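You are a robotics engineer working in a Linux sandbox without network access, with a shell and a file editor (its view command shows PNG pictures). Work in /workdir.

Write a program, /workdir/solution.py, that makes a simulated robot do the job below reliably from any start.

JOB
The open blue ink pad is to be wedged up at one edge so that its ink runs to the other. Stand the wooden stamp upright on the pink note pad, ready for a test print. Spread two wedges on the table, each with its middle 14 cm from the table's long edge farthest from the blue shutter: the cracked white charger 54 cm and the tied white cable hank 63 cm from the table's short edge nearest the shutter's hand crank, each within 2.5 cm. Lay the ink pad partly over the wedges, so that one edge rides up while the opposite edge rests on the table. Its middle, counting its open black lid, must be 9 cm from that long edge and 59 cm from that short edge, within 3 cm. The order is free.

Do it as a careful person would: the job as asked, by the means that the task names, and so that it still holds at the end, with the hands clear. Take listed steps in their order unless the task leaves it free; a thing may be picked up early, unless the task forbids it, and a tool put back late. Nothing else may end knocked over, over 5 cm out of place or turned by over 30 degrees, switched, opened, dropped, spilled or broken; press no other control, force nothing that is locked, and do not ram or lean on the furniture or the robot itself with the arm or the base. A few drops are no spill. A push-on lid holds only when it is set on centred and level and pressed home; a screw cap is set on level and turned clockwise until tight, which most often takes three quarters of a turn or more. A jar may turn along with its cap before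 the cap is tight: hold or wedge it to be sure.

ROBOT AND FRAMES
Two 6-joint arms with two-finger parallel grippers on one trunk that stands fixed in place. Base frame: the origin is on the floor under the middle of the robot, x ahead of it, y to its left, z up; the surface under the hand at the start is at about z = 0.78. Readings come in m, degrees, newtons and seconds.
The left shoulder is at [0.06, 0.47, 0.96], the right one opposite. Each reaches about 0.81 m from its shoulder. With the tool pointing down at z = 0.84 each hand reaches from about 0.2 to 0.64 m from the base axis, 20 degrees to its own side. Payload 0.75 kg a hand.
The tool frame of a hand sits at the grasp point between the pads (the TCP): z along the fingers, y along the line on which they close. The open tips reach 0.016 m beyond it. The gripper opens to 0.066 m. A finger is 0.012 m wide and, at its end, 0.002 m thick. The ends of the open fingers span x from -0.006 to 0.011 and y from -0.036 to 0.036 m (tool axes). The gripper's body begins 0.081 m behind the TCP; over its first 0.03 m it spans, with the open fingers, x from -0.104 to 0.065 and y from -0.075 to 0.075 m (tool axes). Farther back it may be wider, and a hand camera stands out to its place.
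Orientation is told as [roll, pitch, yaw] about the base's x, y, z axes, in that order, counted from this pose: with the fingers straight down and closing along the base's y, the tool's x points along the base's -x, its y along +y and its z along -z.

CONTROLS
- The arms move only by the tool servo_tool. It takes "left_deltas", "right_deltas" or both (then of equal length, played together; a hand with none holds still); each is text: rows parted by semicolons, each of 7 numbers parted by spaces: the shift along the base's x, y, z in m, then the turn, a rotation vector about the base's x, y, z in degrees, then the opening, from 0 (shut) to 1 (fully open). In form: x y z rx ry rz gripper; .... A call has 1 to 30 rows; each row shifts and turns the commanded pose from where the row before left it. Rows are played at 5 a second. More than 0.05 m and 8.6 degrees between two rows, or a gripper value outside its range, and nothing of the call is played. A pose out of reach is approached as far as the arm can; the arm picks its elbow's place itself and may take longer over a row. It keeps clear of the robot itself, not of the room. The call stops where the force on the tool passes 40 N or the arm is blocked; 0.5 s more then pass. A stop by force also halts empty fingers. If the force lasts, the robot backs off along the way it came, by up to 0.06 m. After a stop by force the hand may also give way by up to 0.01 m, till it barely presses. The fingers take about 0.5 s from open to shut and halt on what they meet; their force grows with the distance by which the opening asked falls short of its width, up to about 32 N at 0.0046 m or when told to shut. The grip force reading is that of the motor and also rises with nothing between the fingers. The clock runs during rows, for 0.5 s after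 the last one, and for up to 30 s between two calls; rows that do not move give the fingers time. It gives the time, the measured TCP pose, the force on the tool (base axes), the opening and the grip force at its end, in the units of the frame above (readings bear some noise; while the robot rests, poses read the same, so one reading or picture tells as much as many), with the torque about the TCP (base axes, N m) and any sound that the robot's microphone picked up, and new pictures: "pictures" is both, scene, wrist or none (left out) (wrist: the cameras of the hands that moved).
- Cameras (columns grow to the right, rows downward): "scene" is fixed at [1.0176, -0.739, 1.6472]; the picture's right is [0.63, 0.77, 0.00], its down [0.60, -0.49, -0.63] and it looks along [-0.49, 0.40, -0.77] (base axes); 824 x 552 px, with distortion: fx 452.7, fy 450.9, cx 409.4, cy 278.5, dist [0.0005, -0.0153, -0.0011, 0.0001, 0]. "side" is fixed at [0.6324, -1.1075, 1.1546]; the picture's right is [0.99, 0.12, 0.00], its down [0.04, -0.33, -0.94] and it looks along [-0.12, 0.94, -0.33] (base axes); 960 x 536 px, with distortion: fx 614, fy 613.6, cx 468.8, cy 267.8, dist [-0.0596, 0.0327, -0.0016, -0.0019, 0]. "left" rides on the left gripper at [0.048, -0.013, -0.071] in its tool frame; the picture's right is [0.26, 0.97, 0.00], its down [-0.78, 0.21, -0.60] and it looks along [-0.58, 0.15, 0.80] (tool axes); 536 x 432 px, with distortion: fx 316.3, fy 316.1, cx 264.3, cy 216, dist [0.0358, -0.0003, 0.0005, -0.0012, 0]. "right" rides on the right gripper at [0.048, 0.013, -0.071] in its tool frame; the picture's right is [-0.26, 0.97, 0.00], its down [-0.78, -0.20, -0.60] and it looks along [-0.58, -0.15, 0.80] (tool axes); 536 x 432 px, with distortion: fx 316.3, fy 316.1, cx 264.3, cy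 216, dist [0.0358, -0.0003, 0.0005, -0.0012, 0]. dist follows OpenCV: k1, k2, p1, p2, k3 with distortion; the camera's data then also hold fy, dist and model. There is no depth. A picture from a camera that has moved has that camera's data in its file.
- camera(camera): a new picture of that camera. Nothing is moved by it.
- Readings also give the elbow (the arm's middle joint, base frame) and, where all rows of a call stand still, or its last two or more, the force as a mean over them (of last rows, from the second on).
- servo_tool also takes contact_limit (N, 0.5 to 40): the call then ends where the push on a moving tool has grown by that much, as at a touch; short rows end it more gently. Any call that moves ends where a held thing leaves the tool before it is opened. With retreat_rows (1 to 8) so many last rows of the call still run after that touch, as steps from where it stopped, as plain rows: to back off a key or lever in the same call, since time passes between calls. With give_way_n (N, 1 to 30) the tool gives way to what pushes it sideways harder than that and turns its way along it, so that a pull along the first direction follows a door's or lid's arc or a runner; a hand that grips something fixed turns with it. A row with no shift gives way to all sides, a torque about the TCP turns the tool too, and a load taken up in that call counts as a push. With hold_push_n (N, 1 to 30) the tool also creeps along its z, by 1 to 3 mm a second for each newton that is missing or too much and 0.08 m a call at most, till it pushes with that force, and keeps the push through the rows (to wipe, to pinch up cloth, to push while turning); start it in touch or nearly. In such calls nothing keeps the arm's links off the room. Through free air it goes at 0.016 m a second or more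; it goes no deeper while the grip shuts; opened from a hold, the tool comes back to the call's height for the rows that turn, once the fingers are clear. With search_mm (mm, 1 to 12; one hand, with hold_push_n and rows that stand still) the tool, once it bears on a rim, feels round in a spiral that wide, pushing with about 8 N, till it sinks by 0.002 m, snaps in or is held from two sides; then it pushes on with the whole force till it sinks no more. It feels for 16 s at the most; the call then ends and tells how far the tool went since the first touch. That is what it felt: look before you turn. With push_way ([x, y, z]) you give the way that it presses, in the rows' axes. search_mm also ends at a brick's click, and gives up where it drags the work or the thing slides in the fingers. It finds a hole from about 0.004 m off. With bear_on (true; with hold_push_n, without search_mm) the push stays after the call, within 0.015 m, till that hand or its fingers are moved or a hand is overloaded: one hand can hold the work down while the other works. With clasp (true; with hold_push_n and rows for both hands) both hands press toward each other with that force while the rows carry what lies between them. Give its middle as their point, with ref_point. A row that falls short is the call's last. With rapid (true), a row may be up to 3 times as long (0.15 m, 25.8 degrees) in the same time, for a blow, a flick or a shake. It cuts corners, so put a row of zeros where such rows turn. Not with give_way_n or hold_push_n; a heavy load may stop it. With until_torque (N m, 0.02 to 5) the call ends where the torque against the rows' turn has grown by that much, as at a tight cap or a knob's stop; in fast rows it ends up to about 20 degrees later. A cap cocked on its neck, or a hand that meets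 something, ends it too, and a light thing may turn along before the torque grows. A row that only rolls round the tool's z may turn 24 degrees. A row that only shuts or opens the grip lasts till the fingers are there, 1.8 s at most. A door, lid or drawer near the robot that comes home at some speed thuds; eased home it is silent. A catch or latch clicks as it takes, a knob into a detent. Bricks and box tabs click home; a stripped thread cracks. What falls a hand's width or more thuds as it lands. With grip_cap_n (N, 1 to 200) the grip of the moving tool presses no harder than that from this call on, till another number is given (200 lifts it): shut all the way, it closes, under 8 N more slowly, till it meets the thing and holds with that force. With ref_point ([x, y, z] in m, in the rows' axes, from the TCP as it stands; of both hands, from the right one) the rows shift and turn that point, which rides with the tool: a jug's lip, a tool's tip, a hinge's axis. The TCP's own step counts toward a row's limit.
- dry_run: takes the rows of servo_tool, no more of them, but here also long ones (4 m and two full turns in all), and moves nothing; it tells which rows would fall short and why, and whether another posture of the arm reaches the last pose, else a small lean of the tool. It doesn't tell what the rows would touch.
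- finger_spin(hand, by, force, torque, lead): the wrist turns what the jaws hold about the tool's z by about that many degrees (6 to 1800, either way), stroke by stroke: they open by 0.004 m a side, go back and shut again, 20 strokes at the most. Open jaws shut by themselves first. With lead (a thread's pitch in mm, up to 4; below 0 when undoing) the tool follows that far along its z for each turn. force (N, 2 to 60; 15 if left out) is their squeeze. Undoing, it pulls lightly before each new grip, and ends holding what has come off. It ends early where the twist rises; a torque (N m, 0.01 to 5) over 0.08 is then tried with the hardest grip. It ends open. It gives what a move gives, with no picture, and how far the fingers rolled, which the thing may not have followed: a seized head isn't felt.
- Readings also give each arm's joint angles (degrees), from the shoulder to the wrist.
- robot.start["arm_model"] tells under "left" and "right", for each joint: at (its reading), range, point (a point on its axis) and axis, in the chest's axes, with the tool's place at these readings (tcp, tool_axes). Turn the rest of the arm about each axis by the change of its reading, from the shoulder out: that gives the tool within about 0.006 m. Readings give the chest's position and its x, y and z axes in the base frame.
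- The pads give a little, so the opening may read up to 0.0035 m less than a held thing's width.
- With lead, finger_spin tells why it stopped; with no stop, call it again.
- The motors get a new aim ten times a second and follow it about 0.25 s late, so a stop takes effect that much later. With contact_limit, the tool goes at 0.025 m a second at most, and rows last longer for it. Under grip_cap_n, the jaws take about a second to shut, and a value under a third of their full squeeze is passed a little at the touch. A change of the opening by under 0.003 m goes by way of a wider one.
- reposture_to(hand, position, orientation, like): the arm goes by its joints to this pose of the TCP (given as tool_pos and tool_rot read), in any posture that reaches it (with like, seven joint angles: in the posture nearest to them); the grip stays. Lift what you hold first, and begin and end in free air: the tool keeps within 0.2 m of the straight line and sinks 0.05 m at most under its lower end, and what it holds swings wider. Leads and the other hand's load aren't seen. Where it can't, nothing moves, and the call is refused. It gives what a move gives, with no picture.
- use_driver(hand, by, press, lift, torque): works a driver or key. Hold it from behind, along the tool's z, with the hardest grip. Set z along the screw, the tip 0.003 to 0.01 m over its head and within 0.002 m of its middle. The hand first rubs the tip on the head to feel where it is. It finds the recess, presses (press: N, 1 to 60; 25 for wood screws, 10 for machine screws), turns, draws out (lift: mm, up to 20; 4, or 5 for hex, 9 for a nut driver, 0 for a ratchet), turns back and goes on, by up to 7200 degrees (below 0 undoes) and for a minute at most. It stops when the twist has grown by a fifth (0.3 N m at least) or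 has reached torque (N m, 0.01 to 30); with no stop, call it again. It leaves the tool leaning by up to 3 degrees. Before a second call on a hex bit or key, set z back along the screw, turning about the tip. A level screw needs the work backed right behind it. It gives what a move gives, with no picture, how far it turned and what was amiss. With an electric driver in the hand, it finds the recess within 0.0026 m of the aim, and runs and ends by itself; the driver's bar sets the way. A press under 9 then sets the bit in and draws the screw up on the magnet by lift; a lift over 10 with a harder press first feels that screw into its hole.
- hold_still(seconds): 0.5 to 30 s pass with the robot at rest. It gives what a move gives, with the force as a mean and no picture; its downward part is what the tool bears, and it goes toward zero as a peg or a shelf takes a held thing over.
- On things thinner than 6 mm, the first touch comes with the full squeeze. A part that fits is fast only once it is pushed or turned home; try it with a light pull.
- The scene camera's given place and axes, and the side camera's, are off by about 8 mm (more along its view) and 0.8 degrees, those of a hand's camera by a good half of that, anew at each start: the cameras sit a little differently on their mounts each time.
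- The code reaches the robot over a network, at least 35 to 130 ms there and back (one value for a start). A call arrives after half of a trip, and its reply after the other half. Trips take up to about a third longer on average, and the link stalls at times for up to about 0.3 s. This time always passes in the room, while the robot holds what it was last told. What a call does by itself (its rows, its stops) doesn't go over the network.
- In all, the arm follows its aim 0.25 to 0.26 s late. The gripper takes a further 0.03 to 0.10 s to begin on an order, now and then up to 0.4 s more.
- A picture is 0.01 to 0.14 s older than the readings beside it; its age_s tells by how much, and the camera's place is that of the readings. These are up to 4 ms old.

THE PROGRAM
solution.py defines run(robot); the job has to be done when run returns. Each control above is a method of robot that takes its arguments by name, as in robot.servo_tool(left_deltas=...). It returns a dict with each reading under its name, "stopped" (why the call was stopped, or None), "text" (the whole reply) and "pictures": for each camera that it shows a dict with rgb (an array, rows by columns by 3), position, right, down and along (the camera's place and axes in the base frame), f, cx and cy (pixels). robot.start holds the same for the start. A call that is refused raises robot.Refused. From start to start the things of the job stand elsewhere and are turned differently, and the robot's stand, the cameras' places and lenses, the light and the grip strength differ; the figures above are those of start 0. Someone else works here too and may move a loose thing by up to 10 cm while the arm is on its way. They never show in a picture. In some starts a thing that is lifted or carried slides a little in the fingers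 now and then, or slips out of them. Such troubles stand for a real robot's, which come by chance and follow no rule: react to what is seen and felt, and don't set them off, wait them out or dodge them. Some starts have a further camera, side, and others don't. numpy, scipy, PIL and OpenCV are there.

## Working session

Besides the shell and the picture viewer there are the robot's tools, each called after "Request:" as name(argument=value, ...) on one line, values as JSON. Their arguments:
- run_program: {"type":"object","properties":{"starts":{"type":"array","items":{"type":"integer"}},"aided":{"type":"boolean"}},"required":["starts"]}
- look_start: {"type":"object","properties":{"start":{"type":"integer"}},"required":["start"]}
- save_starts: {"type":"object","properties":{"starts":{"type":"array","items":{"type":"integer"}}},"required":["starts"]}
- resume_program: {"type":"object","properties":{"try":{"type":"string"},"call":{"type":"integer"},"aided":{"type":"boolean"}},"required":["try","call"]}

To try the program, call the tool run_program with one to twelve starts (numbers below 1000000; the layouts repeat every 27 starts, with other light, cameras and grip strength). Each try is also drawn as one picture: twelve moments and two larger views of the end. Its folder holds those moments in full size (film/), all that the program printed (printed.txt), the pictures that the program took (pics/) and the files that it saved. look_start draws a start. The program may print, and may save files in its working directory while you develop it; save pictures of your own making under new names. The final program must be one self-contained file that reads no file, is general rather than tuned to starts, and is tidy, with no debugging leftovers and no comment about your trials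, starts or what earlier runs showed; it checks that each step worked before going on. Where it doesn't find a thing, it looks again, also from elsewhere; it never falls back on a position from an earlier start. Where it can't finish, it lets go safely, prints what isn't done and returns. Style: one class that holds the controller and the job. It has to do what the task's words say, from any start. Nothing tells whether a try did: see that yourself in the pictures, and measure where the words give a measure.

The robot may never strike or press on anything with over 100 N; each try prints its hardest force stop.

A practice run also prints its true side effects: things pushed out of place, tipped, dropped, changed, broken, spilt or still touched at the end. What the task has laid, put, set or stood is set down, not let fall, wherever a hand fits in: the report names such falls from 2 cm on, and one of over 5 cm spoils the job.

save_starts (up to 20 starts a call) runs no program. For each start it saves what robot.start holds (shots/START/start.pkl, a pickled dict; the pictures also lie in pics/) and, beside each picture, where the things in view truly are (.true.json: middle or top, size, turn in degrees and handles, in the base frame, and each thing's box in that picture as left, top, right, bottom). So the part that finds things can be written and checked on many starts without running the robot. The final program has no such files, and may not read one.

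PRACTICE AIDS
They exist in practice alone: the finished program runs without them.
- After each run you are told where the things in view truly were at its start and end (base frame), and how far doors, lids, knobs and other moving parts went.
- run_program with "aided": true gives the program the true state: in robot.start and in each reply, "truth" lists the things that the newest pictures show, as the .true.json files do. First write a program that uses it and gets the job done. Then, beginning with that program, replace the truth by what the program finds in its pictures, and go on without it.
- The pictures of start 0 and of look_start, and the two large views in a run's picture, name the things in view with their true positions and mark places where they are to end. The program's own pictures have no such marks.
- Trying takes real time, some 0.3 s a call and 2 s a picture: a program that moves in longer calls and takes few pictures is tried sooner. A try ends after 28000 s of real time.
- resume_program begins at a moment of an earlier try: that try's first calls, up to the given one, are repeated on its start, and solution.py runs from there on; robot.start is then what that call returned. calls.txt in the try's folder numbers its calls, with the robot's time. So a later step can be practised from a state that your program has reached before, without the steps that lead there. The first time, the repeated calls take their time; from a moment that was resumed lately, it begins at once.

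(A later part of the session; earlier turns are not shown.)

Request:
run_program(starts=[4,7,1,2], aided=true)

```text
start 4: the program ran to its end; ended at 221 s after 144 calls; force stops 0; side effects: none; picture: runs/012_start4/film.png
truly, at the start (base frame, m): rubber stamp middle [0.396, -0.242, 0.819], turned -136.0 degrees; sticky notes middle [0.296, -0.229, 0.785], turned 168.0 degrees; cracked wall charger middle [0.521, -0.065, 0.793], turned -83.0 degrees; packing table top [0.58, 0.1, 0.78], turned -90.0 degrees; tied cable hank middle [0.452, 0.12, 0.788], turned -90.0 degrees; ink pad middle [0.4, 0.4, 0.849], turned 0.0 degrees; flap of the unsealed speaker box middle [0.4, 0.326, 0.812], turned to 0.0 degrees (shut 0.0, open 70.0); unsealed speaker box middle [0.4, 0.391, 0.811], turned 0.0 degrees; curled stray label end middle [0.544, 0.131, 0.784], turned to -64.0 degrees (shut 0.0, open 90.0); curled stray label middle [0.538, 0.129, 0.78], turned 115.0 degrees; label sheet middle [0.606, 0.175, 0.78], turned -83.0 degrees; seal label middle [0.607, -0.182, 0.899], turned 94.0 degrees; seal end of the sealed speaker box marked f middle [0.611, -0.182, 0.903], turned to 90.0 degrees (shut 0.0, open 90.0); flap of the sealed speaker box marked f middle [0.608, -0.181, 0.874], turned to -0.0 degrees (shut 0.0, open 70.0); second strip of backing paper middle [0.638, 0.179, 0.78], turned to -4.0 degrees (shut 0.0, open 100.0); end of the label in the first column of the first  middle [0.642, 0.242, 0.781], turned to -0.0 degrees (shut 0.0, open 90.0)
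truly, at the end (base frame, m): rubber stamp middle [0.396, -0.242, 0.819], turned -136.0 degrees; sticky notes middle [0.296, -0.229, 0.785], turned 168.0 degrees; cracked wall charger middle [0.521, -0.065, 0.793], turned -83.0 degrees; packing table top [0.58, 0.1, 0.78], turned -90.0 degrees; tied cable hank middle [0.452, 0.12, 0.788], turned -90.0 degrees; ink pad middle [0.401, 0.399, 0.849], turned 0.0 degrees; unsealed speaker box middle [0.4, 0.391, 0.811], turned 0.0 degrees; flap of the unsealed speaker box middle [0.4, 0.325, 0.812], turned to 0.0 degrees (shut 0.0, open 70.0); label sheet middle [0.606, 0.175, 0.78], turned -83.0 degrees; end of the label in the first column of the fourth middle [0.7, 0.249, 0.781], turned to 0.0 degrees (shut 0.0, open 90.0); second strip of backing paper middle [0.638, 0.179, 0.78], turned to -4.0 degrees (shut 0.0, open 100.0); seal end of the loosely sealed speaker box middle [0.607, -0.271, 0.907], turned to 22.0 degrees (shut 0.0, open 90.0); seal label middle [0.605, -0.271, 0.899], turned 95.0 degrees; label in the first column of the fourth row middle [0.709, 0.25, 0.781], turned -83.0 degrees; end of the label in the first column of the fifth  middle [0.719, 0.252, 0.781], turned to 0.0 degrees (shut 0.0, open 90.0); third strip of backing paper middle [0.664, 0.183, 0.78], turned to 0.0 degrees (shut 0.0, open 100.0)
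truly, parts that move: flap of the unsealed speaker box turns from 0 (shut) to 70 (open) degrees: 0 at the start, 0 to 0 on the way, 0 at the end; curled stray label end turns from 0 (shut) to 90 (open) degrees: -64 at the start, -64 to -64 on the way, -64 at the end; seal end of the sealed speaker box marked f turns from 0 (shut) to 90 (open) degrees: 90 at the start, 90 to 90 on the way, 90 at the end; flap of the sealed speaker box marked f turns from 0 (shut) to 70 (open) degrees: -0 at the start, -0 to -0 on the way, -0 at the end; second strip of backing paper turns from 0 (shut) to 100 (open) degrees: -4 at the start, -4 to -4 on the way, -4 at the end; end of the label in the first column of the first  turns from 0 (shut) to 90 (open) degrees: -0 at the start, -0 to -0 on the way, -0 at the end; seal end of the loosely sealed speaker box turns from 0 (shut) to 90 (open) degrees: 22 at the start, 22 to 22 on the way, 22 at the end; flap of the loosely sealed speaker box turns from 0 (shut) to 70 (open) degrees: -0 at the start, -0 to -0 on the way, -0 at the end
] o 0.0508 Fz 6.6 rot [-11.  -0.   0.]
[86 136s]    levered  pad [-176.  299.   61.] tilt 0 yaw 1 tip [-4.  22.4 15.8] o 0.0496 Fz 11.5 rot [-25.  -0.   0.]
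[88 138s]    raised2  pad [-177.  301.   61.] tilt 0 yaw 1 tip [-5.2 23.1 22.9] o 0.0502 Fz -10.2 rot [-24.   1.   0.]
[88 138s]   let go from 0.0502 F [-1.1, -0.7, -10.2]
[89 140s] TRIAL 0.25 1
[98 155s]    down     pad [-177.  301.   61.] tilt 0 yaw 1 tip [ 1.4 -2.  14.9] o 0.0235 Fz 9.9 rot [-0. -0. 15.]
[99 156s]    relief   pad [-178.  301.   61.] tilt 0 yaw 1 tip [ 0.3 -1.3 15. ] o 0.0235 Fz 3.2 rot [ 0.  0. 15.]
[101 158s]    shut     pad [-180.  302.   61.] tilt 0 yaw 16 tip [ 0.9 -2.2 15.3] o 0.0020 Fz 0.4 rot [ 0.  1. 15.]
[103 162s]    lifted   pad [-182.  302.   69.] tilt 2 yaw 0 tip [ 1.8 -2.1 14.8] o 0.0020 Fz -9.8 rot [ 0.  1. -0.]
[106 166s]    carried  pad [-180.  300.   74.] tilt 2 yaw 0 tip [ 1.6 -2.2 14.8] o 0.0020 Fz -1.2 rot [-0.  0.  0.]
[108 169s]    set      pad [-180.  301.   61.] tilt 0 yaw 0 tip [ 1.2 -1.7 15.2] o 0.0020 Fz 12.4 rot [ 0. -0.  0.]
[111 173s]    raised   pad [-181.  303.   61.] tilt 0 yaw 0 tip [ 0.2 -6.  26.8] o 0.0083 Fz -9.5 rot [-0.  0. -0.]
[111 173s]   let go from 0.0083 F [-0.5, 1.0, -9.5]
[112 175s] TRIAL 0 0
[120 188s]    down     pad [-180.  303.   60.] tilt 0 yaw 0 tip [-1.2 -2.1 15.1] o 0.0234 Fz 13.7 rot [-0. -0. -0.]
[122 190s]    shut     pad [-179.  303.   60.] tilt 0 yaw 0 tip [-1.7 -1.7 14.9] o 0.0022 Fz 8.2 rot [-0. -0. -0.]
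[124 193s]    lifted   pad [-181.  301.   69.] tilt 1 yaw 0 tip [-1.8 -2.1 14.1] o 0.0022 Fz -9.5 rot [1. 1. 0.]
[127 197s]    carried  pad [-180.  302.   70.] tilt 0 yaw 0 tip [-1.  -1.8 14.6] o 0.0022 Fz -1.7 rot [-0. -0. -0.]
[129 199s]    set      pad [-176.  301.   61.] tilt 0 yaw 0 tip [-1.9 -2.3 13.8] o 0.0022 Fz 9.6 rot [ 0. -0. -0.]
[132 204s]    raised   pad [-179.  299.   69.] tilt 1 yaw 0 tip [-1.6  0.7 14.6] o 0.0084 Fz -10.0 rot [0. 1. 0.]
[132 204s]    HANGS
[137 210s]    spread   pad [-178.  298.   61.] tilt 0 yaw 0 tip [-1.8 21.4 14.7] o 0.0498 Fz -2.7 rot [ 0. -0. -0.]
[139 213s]    rolled   pad [-179.  298.   61.] tilt 0 yaw 0 tip [-1.8 20.2  9.8] o 0.0498 Fz 6.8 rot [-11.  -0.   0.]
[141 216s]    levered  pad [-179.  299.   61.] tilt 0 yaw 0 tip [-1.  21.8 15.1] o 0.0492 Fz 11.4 rot [-24.   0.   0.]
[143 219s]    raised2  pad [-179.  299.   61.] tilt 0 yaw 0 tip [-2.6 22.8 24.8] o 0.0496 Fz -9.0 rot [-24.   0.  -0.]
[143 219s]   let go from 0.0496 F [-0.4, -0.4, -9.0]
cpu 22 s, robot 221 s, calls 144

start 7: the program ran to its end; ended at 243 s after 143 calls; force stops 0; side effects: none; picture: runs/012_start7/film.png
truly, at the start (base frame, m): rubber stamp middle [0.475, -0.358, 0.819], turned -94.0 degrees; sticky notes middle [0.441, -0.126, 0.785], turned 106.0 degrees; cracked wall charger middle [0.513, -0.241, 0.793], turned 85.0 degrees; packing table top [0.63, 0.05, 0.78], turned -90.0 degrees; tied cable hank middle [0.519, 0.02, 0.788], turned -90.0 degrees; ink pad middle [0.45, 0.295, 0.849], turned 0.0 degrees; seal label middle [0.657, -0.232, 0.899], turned 94.0 degrees; seal end of the sealed speaker box marked f middle [0.661, -0.232, 0.903], turned to 90.0 degrees (shut 0.0, open 90.0); flap of the sealed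 speaker box marked f middle [0.658, -0.231, 0.874], turned to -0.0 degrees (shut 0.0, open 70.0); seal end of the loosely sealed speaker box middle [0.657, -0.321, 0.907], turned to 22.0 degrees (shut 0.0, open 90.0); seal label middle [0.655, -0.321, 0.899], turned 95.0 degrees; seal label middle [0.657, -0.229, 0.837], turned 97.0 degrees; flap of the loosely sealed speaker box middle [0.657, -0.322, 0.874], turned to -0.0 degrees (shut 0.0, open 70.0); flap of the unsealed speaker box middle [0.45, 0.23, 0.812], turned to 0.0 degrees (shut 0.0, open 70.0); flap of the sealed speaker box marked d middle [0.659, -0.23, 0.812], turned to 0.0 degrees (shut 0.0, open 70.0); seal label middle [0.657, -0.319, 0.837], turned 96.0 degrees
truly, at the end (base frame, m): rubber stamp middle [0.475, -0.358, 0.819], turned -94.0 degrees; sticky notes middle [0.441, -0.126, 0.785], turned 106.0 degrees; cracked wall charger middle [0.513, -0.241, 0.793], turned 85.0 degrees; packing table top [0.63, 0.05, 0.78], turned -90.0 degrees; tied cable hank middle [0.519, 0.02, 0.788], turned -90.0 degrees; ink pad middle [0.448, 0.293, 0.849], turned 1.0 degrees; unsealed speaker box middle [0.45, 0.295, 0.811], turned 0.0 degrees; flap of the unsealed speaker box middle [0.45, 0.229, 0.812], turned to 0.0 degrees (shut 0.0, open 70.0); end of the label in the first column of the first  middle [0.692, 0.192, 0.781], turned to -0.0 degrees (shut 0.0, open 90.0); label in the first column of the first row middle [0.701, 0.193, 0.781], turned -83.0 degrees; end of the label in the second column of the first middle [0.694, 0.178, 0.781], turned to -0.0 degrees (shut 0.0, open 90.0); curled stray label end middle [0.594, 0.081, 0.784], turned to -64.0 degrees (shut 0.0, open 90.0); curled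 stray label middle [0.588, 0.078, 0.78], turned 115.0 degrees; label sheet middle [0.656, 0.125, 0.78], turned -83.0 degrees; end of the label in the first column of the second middle [0.711, 0.194, 0.781], turned to 0.0 degrees (shut 0.0, open 90.0); label in the second column of the first row middle [0.702, 0.179, 0.781], turned -83.0 degrees
truly, parts that move: seal end of the sealed speaker box marked f turns from 0 (shut) to 90 (open) degrees: 90 at the start, 90 to 90 on the way, 90 at the end; flap of the sealed speaker box marked f turns from 0 (shut) to 70 (open) degrees: -0 at the start, -0 to -0 on the way, -0 at the end; seal end of the loosely sealed speaker box turns from 0 (shut) to 90 (open) degrees: 22 at the start, 22 to 22 on the way, 22 at the end; flap of the loosely sealed speaker box turns from 0 (shut) to 70 (open) degrees: -0 at the start, -0 to -0 on the way, -0 at the end; flap of the unsealed speaker box turns from 0 (shut) to 70 (open) degrees: 0 at the start, 0 to 0 on the way, 0 at the end; flap of the sealed speaker box marked d turns from 0 (shut) to 70 (open) degrees: 0 at the start, 0 to 0 on the way, 0 at the end; curled stray label end turns from 0 (shut) to 90 (open) degrees: -64 at the start, -64 to -64 on the way, -64 at the end; end of the label in the first column of the first  turns from 0 (shut) to 90 (open) degrees: -0 at the start, -0 to -0 on the way, -0 at the end
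   9.5] o 0.0503 Fz -2.2 rot [-11.  -0.   0.]
[86 151s]    levered  pad [-179.  243.   61.] tilt 0 yaw 0 tip [-1.5 22.4 15.3] o 0.0499 Fz 1.7 rot [-24.  -0.   0.]
[88 153s]    raised2  pad [-179.  243.   61.] tilt 0 yaw 1 tip [-5.8 21.7 24.1] o 0.0500 Fz -8.5 rot [-24.   1.  -0.]
[88 153s]   let go from 0.0500 F [0.2, -0.2, -8.5]
[89 155s] TRIAL 0.25 1
[97 171s]    down     pad [-179.  242.   61.] tilt 0 yaw 1 tip [ 0.4 -1.  14. ] o 0.0240 Fz 9.3 rot [ 0. -0. 15.]
[98 172s]    relief   pad [-179.  242.   61.] tilt 0 yaw 1 tip [-0.2 -0.5 13.7] o 0.0244 Fz 1.3 rot [ 0. -0. 15.]
[100 175s]    shut     pad [-182.  242.   61.] tilt 0 yaw 15 tip [ 2.5 -0.5 14. ] o 0.0021 Fz 0.3 rot [ 0.  0. 15.]
[102 178s]    lifted   pad [-187.  245.   65.] tilt 1 yaw 0 tip [ 1.9 -1.6 13.9] o 0.0021 Fz -9.1 rot [0. 2. 0.]
[105 184s]    carried  pad [-184.  243.   73.] tilt 1 yaw 0 tip [ 1.8 -1.7 14.1] o 0.0021 Fz -0.9 rot [-0. -0.  0.]
[107 187s]    set      pad [-183.  245.   61.] tilt 0 yaw 0 tip [ 2.4 -2.  14.1] o 0.0021 Fz 8.0 rot [-0.  0.  0.]
[110 191s]    raised   pad [-183.  243.   61.] tilt 0 yaw 0 tip [-0.2  0.7 22.8] o 0.0081 Fz -7.2 rot [ 0.  0. -0.]
[110 191s]   let go from 0.0081 F [2.5, -0.3, -7.2]
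[111 193s] TRIAL 0 0
[119 208s]    down     pad [-182.  243.   61.] tilt 0 yaw 0 tip [-0.4 -1.8 13.6] o 0.0237 Fz 9.4 rot [-0. -0.  0.]
[121 211s]    shut     pad [-182.  243.   60.] tilt 0 yaw 0 tip [ 0.  -1.5 14.4] o 0.0020 Fz 7.7 rot [ 0. -0. -0.]
[123 213s]    lifted   pad [-184.  244.   66.] tilt 1 yaw 0 tip [ 0.3 -1.8 14.2] o 0.0020 Fz -9.0 rot [ 0.  1. -0.]
[126 219s]    carried  pad [-181.  245.   74.] tilt 0 yaw 0 tip [-0.3 -1.9 14.1] o 0.0020 Fz 0.0 rot [-0. -0.  0.]
[128 221s]    set      pad [-180.  244.   61.] tilt 0 yaw 0 tip [ 0.6 -1.8 13.8] o 0.0020 Fz 8.8 rot [-0. -0. -0.]
[131 225s]    raised   pad [-185.  240.   69.] tilt 1 yaw 0 tip [ 0.8  1.6 14.1] o 0.0081 Fz -8.1 rot [ 0.  1. -0.]
[131 225s]    HANGS
[136 232s]    spread   pad [-182.  240.   61.] tilt 0 yaw 1 tip [ 0.6 22.1 13.9] o 0.0503 Fz -1.8 rot [-0. -0.  0.]
[138 235s]    rolled   pad [-181.  242.   61.] tilt 0 yaw 1 tip [ 0.4 21.8 10. ] o 0.0504 Fz -1.0 rot [-11.  -0.   0.]
[140 238s]    levered  pad [-180.  243.   61.] tilt 0 yaw 1 tip [ 0.8 23.4 15.4] o 0.0504 Fz 2.6 rot [-24.  -1.   0.]
[142 241s]    raised2  pad [-182.  243.   61.] tilt 0 yaw 1 tip [-3.8 21.8 21.4] o 0.0502 Fz -9.8 rot [-23.   2.   0.]
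[142 241s]   let go from 0.0502 F [0.3, 1.2, -9.8]
cpu 25 s, robot 243 s, calls 143

start 1: the program ran to its end; ended at 198 s after 123 calls; force stops 0; side effects: none; picture: runs/012_start1/film.png
truly, at the start (base frame, m): rubber stamp middle [0.609, -0.251, 0.819], turned 65.0 degrees; sticky notes middle [0.456, -0.285, 0.785], turned -46.0 degrees; cracked wall charger middle [0.536, -0.142, 0.793], turned -115.0 degrees; packing table top [0.68, 0.0, 0.78], turned -90.0 degrees; tied cable hank middle [0.587, 0.055, 0.788], turned -90.0 degrees; ink pad middle [0.5, 0.238, 0.849], turned 0.0 degrees; flap of the unsealed speaker box middle [0.5, 0.173, 0.812], turned to 0.0 degrees (shut 0.0, open 70.0); unsealed speaker box middle [0.5, 0.238, 0.811], turned 0.0 degrees; curled stray label middle [0.638, 0.028, 0.78], turned 115.0 degrees; curled stray label end middle [0.644, 0.031, 0.784], turned to -64.0 degrees (shut 0.0, open 90.0); label sheet middle [0.706, 0.075, 0.78], turned -83.0 degrees
truly, at the end (base frame, m): rubber stamp middle [0.609, -0.251, 0.819], turned 65.0 degrees; sticky notes middle [0.456, -0.285, 0.785], turned -46.0 degrees; cracked wall charger middle [0.536, -0.142, 0.793], turned -115.0 degrees; packing table top [0.68, 0.0, 0.78], turned -90.0 degrees; tied cable hank middle [0.587, 0.055, 0.788], turned -90.0 degrees; ink pad middle [0.497, 0.234, 0.849], turned 0.0 degrees; unsealed speaker box middle [0.5, 0.238, 0.811], turned 0.0 degrees; end of the label in the first column of the first  middle [0.742, 0.141, 0.781], turned to -0.0 degrees (shut 0.0, open 90.0); label in the first column of the first row middle [0.751, 0.143, 0.781], turned -83.0 degrees; end of the label in the second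 column of the first middle [0.744, 0.128, 0.781], turned to -0.0 degrees (shut 0.0, open 90.0); curled stray label end middle [0.644, 0.031, 0.784], turned to -64.0 degrees (shut 0.0, open 90.0); curled stray label middle [0.638, 0.028, 0.78], turned 115.0 degrees; label sheet middle [0.706, 0.075, 0.78], turned -83.0 degrees; label in the second column of the first row middle [0.752, 0.129, 0.781], turned -83.0 degrees; end of the label in the first column of the second middle [0.761, 0.144, 0.781], turned to 0.0 degrees (shut 0.0, open 90.0); end of the label in the third column of the first  middle [0.745, 0.115, 0.781], turned to -0.0 degrees (shut 0.0, open 90.0)
truly, parts that move: flap of the unsealed speaker box turns from 0 (shut) to 70 (open) degrees: 0 at the start, 0 to 0 on the way, 0 at the end; curled stray label end turns from 0 (shut) to 90 (open) degrees: -64 at the start, -64 to -64 on the way, -64 at the end; end of the label in the first column of the first  turns from 0 (shut) to 90 (open) degrees: -0 at the start, -0 to -0 on the way, -0 at the end; end of the label in the second column of the first turns from 0 (shut) to 90 (open) degrees: -0 at the start, -0 to -0 on the way, -0 at the end; end of the label in the third column of the first  turns from 0 (shut) to 90 (open) degrees: -0 at the start, -0 to -0 on the way, -0 at the end; end of the label in the first column of the second turns from 0 (shut) to 90 (open) degrees: 0 at the start, 0 to 0 on the way, 0 at the end; end of the label in the fourth column of the first turns from 0 (shut) to 90 (open) degrees: -0 at the start, -0 to -0 on the way, -0 at the end
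.1 13.8] o 0.0502 Fz -3.5 rot [-0.  0.  0.]
[67 112s]    rolled   pad [-180.  235.   61.] tilt 0 yaw 1 tip [-1.5 23.  12.1] o 0.0502 Fz -2.7 rot [-11.  -0.   0.]
[69 116s]    levered  pad [-180.  235.   61.] tilt 0 yaw 0 tip [-0.  22.9 15.6] o 0.0502 Fz -0.5 rot [-24.  -1.   0.]
[71 118s]    raised2  pad [-180.  235.   61.] tilt 0 yaw 1 tip [-2.2 24.6 27.2] o 0.0498 Fz -7.6 rot [-24.   1.   0.]
[71 118s]   let go from 0.0498 F [-5.1, -0.8, -7.6]
[72 120s] TRIAL 0.25 1
[81 136s]    down     pad [-180.  235.   60.] tilt 0 yaw 1 tip [ 0.6 -1.3 14.5] o 0.0235 Fz 10.8 rot [-0. -0. 16.]
[82 137s]    relief   pad [-180.  235.   61.] tilt 0 yaw 1 tip [ 0.4 -1.  14.2] o 0.0237 Fz 1.0 rot [-0. -0. 16.]
[84 140s]    shut     pad [-182.  233.   61.] tilt 0 yaw 16 tip [ 2.1  0.9 13.9] o 0.0021 Fz 1.8 rot [-0. -0. 16.]
[86 144s]    lifted   pad [-184.  237.   70.] tilt 1 yaw 0 tip [ 2.5 -0.2 13.7] o 0.0021 Fz -2.9 rot [0. 1. 0.]
  [88] STOP stopped in row 5 (left hand): the held thing left the tool; the commanded pose is now the measured one
[89 148s]    LOST     pad [-183.  220.   61.] tilt 0 yaw 0 tip [ 1.9  1.6 26.4] o 0.0000 Fz -1.5 rot [ 0. -0. -0.]
[89 148s]   let go from 0.0000 F [-18.2, 11.4, -1.5]
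[91 151s] TRIAL 0 0
[99 166s]    down     pad [-183.  220.   61.] tilt 0 yaw 0 tip [ 1.6 -1.6 13.8] o 0.0238 Fz 8.7 rot [ 0. -0.  0.]
[101 168s]    shut     pad [-182.  218.   61.] tilt 0 yaw 0 tip [ 1.3  0.1 14.1] o 0.0018 Fz 14.2 rot [ 0. -1.  0.]
[103 170s]    lifted   pad [-185.  237.   64.] tilt 1 yaw 0 tip [ 1.2 -0.2 13.8] o 0.0018 Fz -5.6 rot [0. 1. 0.]
[106 175s]    carried  pad [-183.  233.   72.] tilt 0 yaw 0 tip [ 1.7  0.  13.5] o 0.0018 Fz -2.4 rot [-0.  0.  0.]
[108 178s]    set      pad [-181.  238.   62.] tilt 1 yaw 0 tip [ 1.5 -0.6 13.8] o 0.0018 Fz 5.5 rot [ 0. -0. -0.]
[111 181s]    raised   pad [-183.  234.   69.] tilt 1 yaw 0 tip [ 1.1  2.2 13.7] o 0.0082 Fz -8.7 rot [ 0.  1. -0.]
[111 181s]    HANGS
[116 187s]    spread   pad [-182.  233.   62.] tilt 0 yaw 0 tip [ 0.6 23.4 13.4] o 0.0501 Fz -2.7 rot [-0.  0.  0.]
[118 190s]    rolled   pad [-183.  234.   61.] tilt 0 yaw 0 tip [ 2.6 22.6  9.8] o 0.0502 Fz -3.2 rot [-11.  -0.   0.]
[120 193s]    levered  pad [-183.  234.   61.] tilt 0 yaw 0 tip [ 2.6 24.7 15.7] o 0.0501 Fz -3.3 rot [-25.  -0.   0.]
[122 196s]    raised2  pad [-183.  234.   61.] tilt 0 yaw 0 tip [ 0.3 24.7 26.2] o 0.0499 Fz -9.0 rot [-24.   1.   0.]
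[122 196s]   let go from 0.0499 F [-1.9, 0.9, -9.0]
cpu 22 s, robot 198 s, calls 123

start 2: the program ran to its end; ended at 242 s after 144 calls; force stops 0; side effects: none; picture: runs/012_start2/film.png
truly, at the start (base frame, m): rubber stamp middle [0.644, -0.357, 0.819], turned -111.0 degrees; sticky notes middle [0.433, -0.258, 0.785], turned -73.0 degrees; cracked wall charger middle [0.465, -0.102, 0.793], turned -97.0 degrees; packing table top [0.68, 0.0, 0.78], turned -90.0 degrees; tied cable hank middle [0.592, -0.071, 0.788], turned -90.0 degrees; ink pad middle [0.441, 0.2, 0.849], turned 0.0 degrees; flap of the unsealed speaker box middle [0.441, 0.135, 0.812], turned to 0.0 degrees (shut 0.0, open 70.0); unsealed speaker box middle [0.441, 0.2, 0.811], turned 0.0 degrees
truly, at the end (base frame, m): rubber stamp middle [0.644, -0.357, 0.819], turned -111.0 degrees; sticky notes middle [0.433, -0.258, 0.785], turned -73.0 degrees; cracked wall charger middle [0.465, -0.102, 0.793], turned -97.0 degrees; packing table top [0.68, 0.0, 0.78], turned -90.0 degrees; tied cable hank middle [0.592, -0.071, 0.788], turned -90.0 degrees; ink pad middle [0.44, 0.197, 0.849], turned 0.0 degrees; unsealed speaker box middle [0.441, 0.197, 0.811], turned -1.0 degrees; flap of the unsealed speaker box middle [0.44, 0.132, 0.812], turned to 0.0 degrees (shut 0.0, open 70.0); curled stray label end middle [0.644, 0.031, 0.784], turned to -64.0 degrees (shut 0.0, open 90.0); curled stray label middle [0.638, 0.028, 0.78], turned 115.0 degrees; label sheet middle [0.706, 0.075, 0.78], turned -83.0 degrees; end of the label in the first column of the first  middle [0.742, 0.141, 0.781], turned to -0.0 degrees (shut 0.0, open 90.0); end of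 the label in the second column of the first middle [0.744, 0.128, 0.781], turned to -0.0 degrees (shut 0.0, open 90.0); label in the first column of the first row middle [0.751, 0.143, 0.781], turned -83.0 degrees; end of the label in the third column of the first  middle [0.745, 0.115, 0.781], turned to -0.0 degrees (shut 0.0, open 90.0); label in the second column of the first row middle [0.752, 0.129, 0.781], turned -83.0 degrees
truly, parts that move: flap of the unsealed speaker box turns from 0 (shut) to 70 (open) degrees: 0 at the start, 0 to 0 on the way, 0 at the end; curled stray label end turns from 0 (shut) to 90 (open) degrees: -64 at the start, -64 to -64 on the way, -64 at the end; end of the label in the first column of the first  turns from 0 (shut) to 90 (open) degrees: -0 at the start, -0 to -0 on the way, -0 at the end; end of the label in the second column of the first turns from 0 (shut) to 90 (open) degrees: -0 at the start, -0 to -0 on the way, -0 at the end; end of the label in the third column of the first  turns from 0 (shut) to 90 (open) degrees: -0 at the start, -0 to -0 on the way, -0 at the end; second strip of backing paper turns from 0 (shut) to 100 (open) degrees: -4 at the start, -4 to -4 on the way, -4 at the end; end of the label in the first column of the second turns from 0 (shut) to 90 (open) degrees: 0 at the start, 0 to 0 on the way, 0 at the end; end of the label in the second column of the secon turns from 0 (shut) to 90 (open) degrees: 0 at the start, 0 to 0 on the way, 0 at the end
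.7 21.9  9.8] o 0.0500 Fz -1.0 rot [-11.   0.   0.]
[87 150s]    levered  pad [-237.  196.   61.] tilt 0 yaw 0 tip [-1.4 24.8 15.5] o 0.0503 Fz 1.4 rot [-25.  -1.   0.]
[89 152s]    raised2  pad [-239.  196.   61.] tilt 0 yaw 1 tip [-5.6 23.9 23.1] o 0.0506 Fz -8.8 rot [-24.   1.  -0.]
[89 152s]   let go from 0.0506 F [-0.2, -0.5, -8.8]
[90 154s] TRIAL 0.25 1
[98 171s]    down     pad [-238.  196.   60.] tilt 0 yaw 1 tip [-0.5 -1.1 15.1] o 0.0233 Fz 9.3 rot [ 0. -0. 15.]
[99 172s]    relief   pad [-238.  196.   60.] tilt 0 yaw 1 tip [-0.7 -0.7 15.3] o 0.0239 Fz 2.6 rot [ 0.  0. 15.]
[101 174s]    shut     pad [-241.  196.   61.] tilt 0 yaw 15 tip [ 1.4 -0.1 14.2] o 0.0021 Fz 2.9 rot [ 0.  0. 15.]
[103 178s]    lifted   pad [-245.  199.   62.] tilt 0 yaw 0 tip [ 1.8 -0.9 14.5] o 0.0021 Fz -5.6 rot [0. 1. 0.]
[106 183s]    carried  pad [-243.  199.   72.] tilt 1 yaw 1 tip [ 1.9 -1.  14.2] o 0.0021 Fz -0.5 rot [-0.  0.  0.]
[108 186s]    set      pad [-240.  199.   61.] tilt 0 yaw 0 tip [ 1.9 -1.3 14.5] o 0.0021 Fz 11.4 rot [-0. -1. -0.]
[111 190s]    raised   pad [-241.  199.   61.] tilt 0 yaw 0 tip [-0.2  0.5 22.7] o 0.0083 Fz -8.8 rot [0. 1. 0.]
[111 190s]   let go from 0.0083 F [-1.0, -0.1, -8.8]
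[112 192s] TRIAL 0 0
[120 208s]    down     pad [-240.  198.   60.] tilt 0 yaw 0 tip [-0.9 -0.9 15. ] o 0.0236 Fz 8.6 rot [ 0.  0. -0.]
[122 210s]    shut     pad [-239.  198.   60.] tilt 0 yaw 0 tip [-0.7 -1.  14.7] o 0.0020 Fz 7.7 rot [ 0. -0. -0.]
[124 212s]    lifted   pad [-241.  200.   63.] tilt 1 yaw 0 tip [-1.2 -0.7 14.8] o 0.0020 Fz -8.9 rot [0. 1. 0.]
[127 218s]    carried  pad [-240.  199.   74.] tilt 0 yaw 0 tip [-0.9 -1.  13.9] o 0.0020 Fz -2.3 rot [-0.  0.  0.]
[129 220s]    set      pad [-238.  199.   61.] tilt 0 yaw 0 tip [-1.4 -1.  13.9] o 0.0020 Fz 7.7 rot [ 0. -1. -0.]
[132 224s]    raised   pad [-241.  198.   67.] tilt 1 yaw 1 tip [-0.8  2.  13.7] o 0.0083 Fz -6.9 rot [1. 1. 1.]
[132 224s]    HANGS
[137 231s]    spread   pad [-239.  198.   61.] tilt 0 yaw 0 tip [-1.5 22.1 14.5] o 0.0502 Fz -2.3 rot [0. 0. 0.]
[139 234s]    rolled   pad [-240.  198.   61.] tilt 0 yaw 0 tip [-0.8 22.  10.1] o 0.0503 Fz -1.8 rot [-11.  -0.   0.]
[141 237s]    levered  pad [-239.  196.   61.] tilt 0 yaw 0 tip [-0.1 24.3 15.1] o 0.0500 Fz 1.9 rot [-24.  -0.   1.]
[143 240s]    raised2  pad [-240.  197.   61.] tilt 0 yaw 0 tip [-2.6 23.7 23.8] o 0.0501 Fz -9.0 rot [-24.   1.  -0.]
[143 240s]   let go from 0.0501 F [-0.6, -0.4, -9.0]
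cpu 25 s, robot 242 s, calls 144
```

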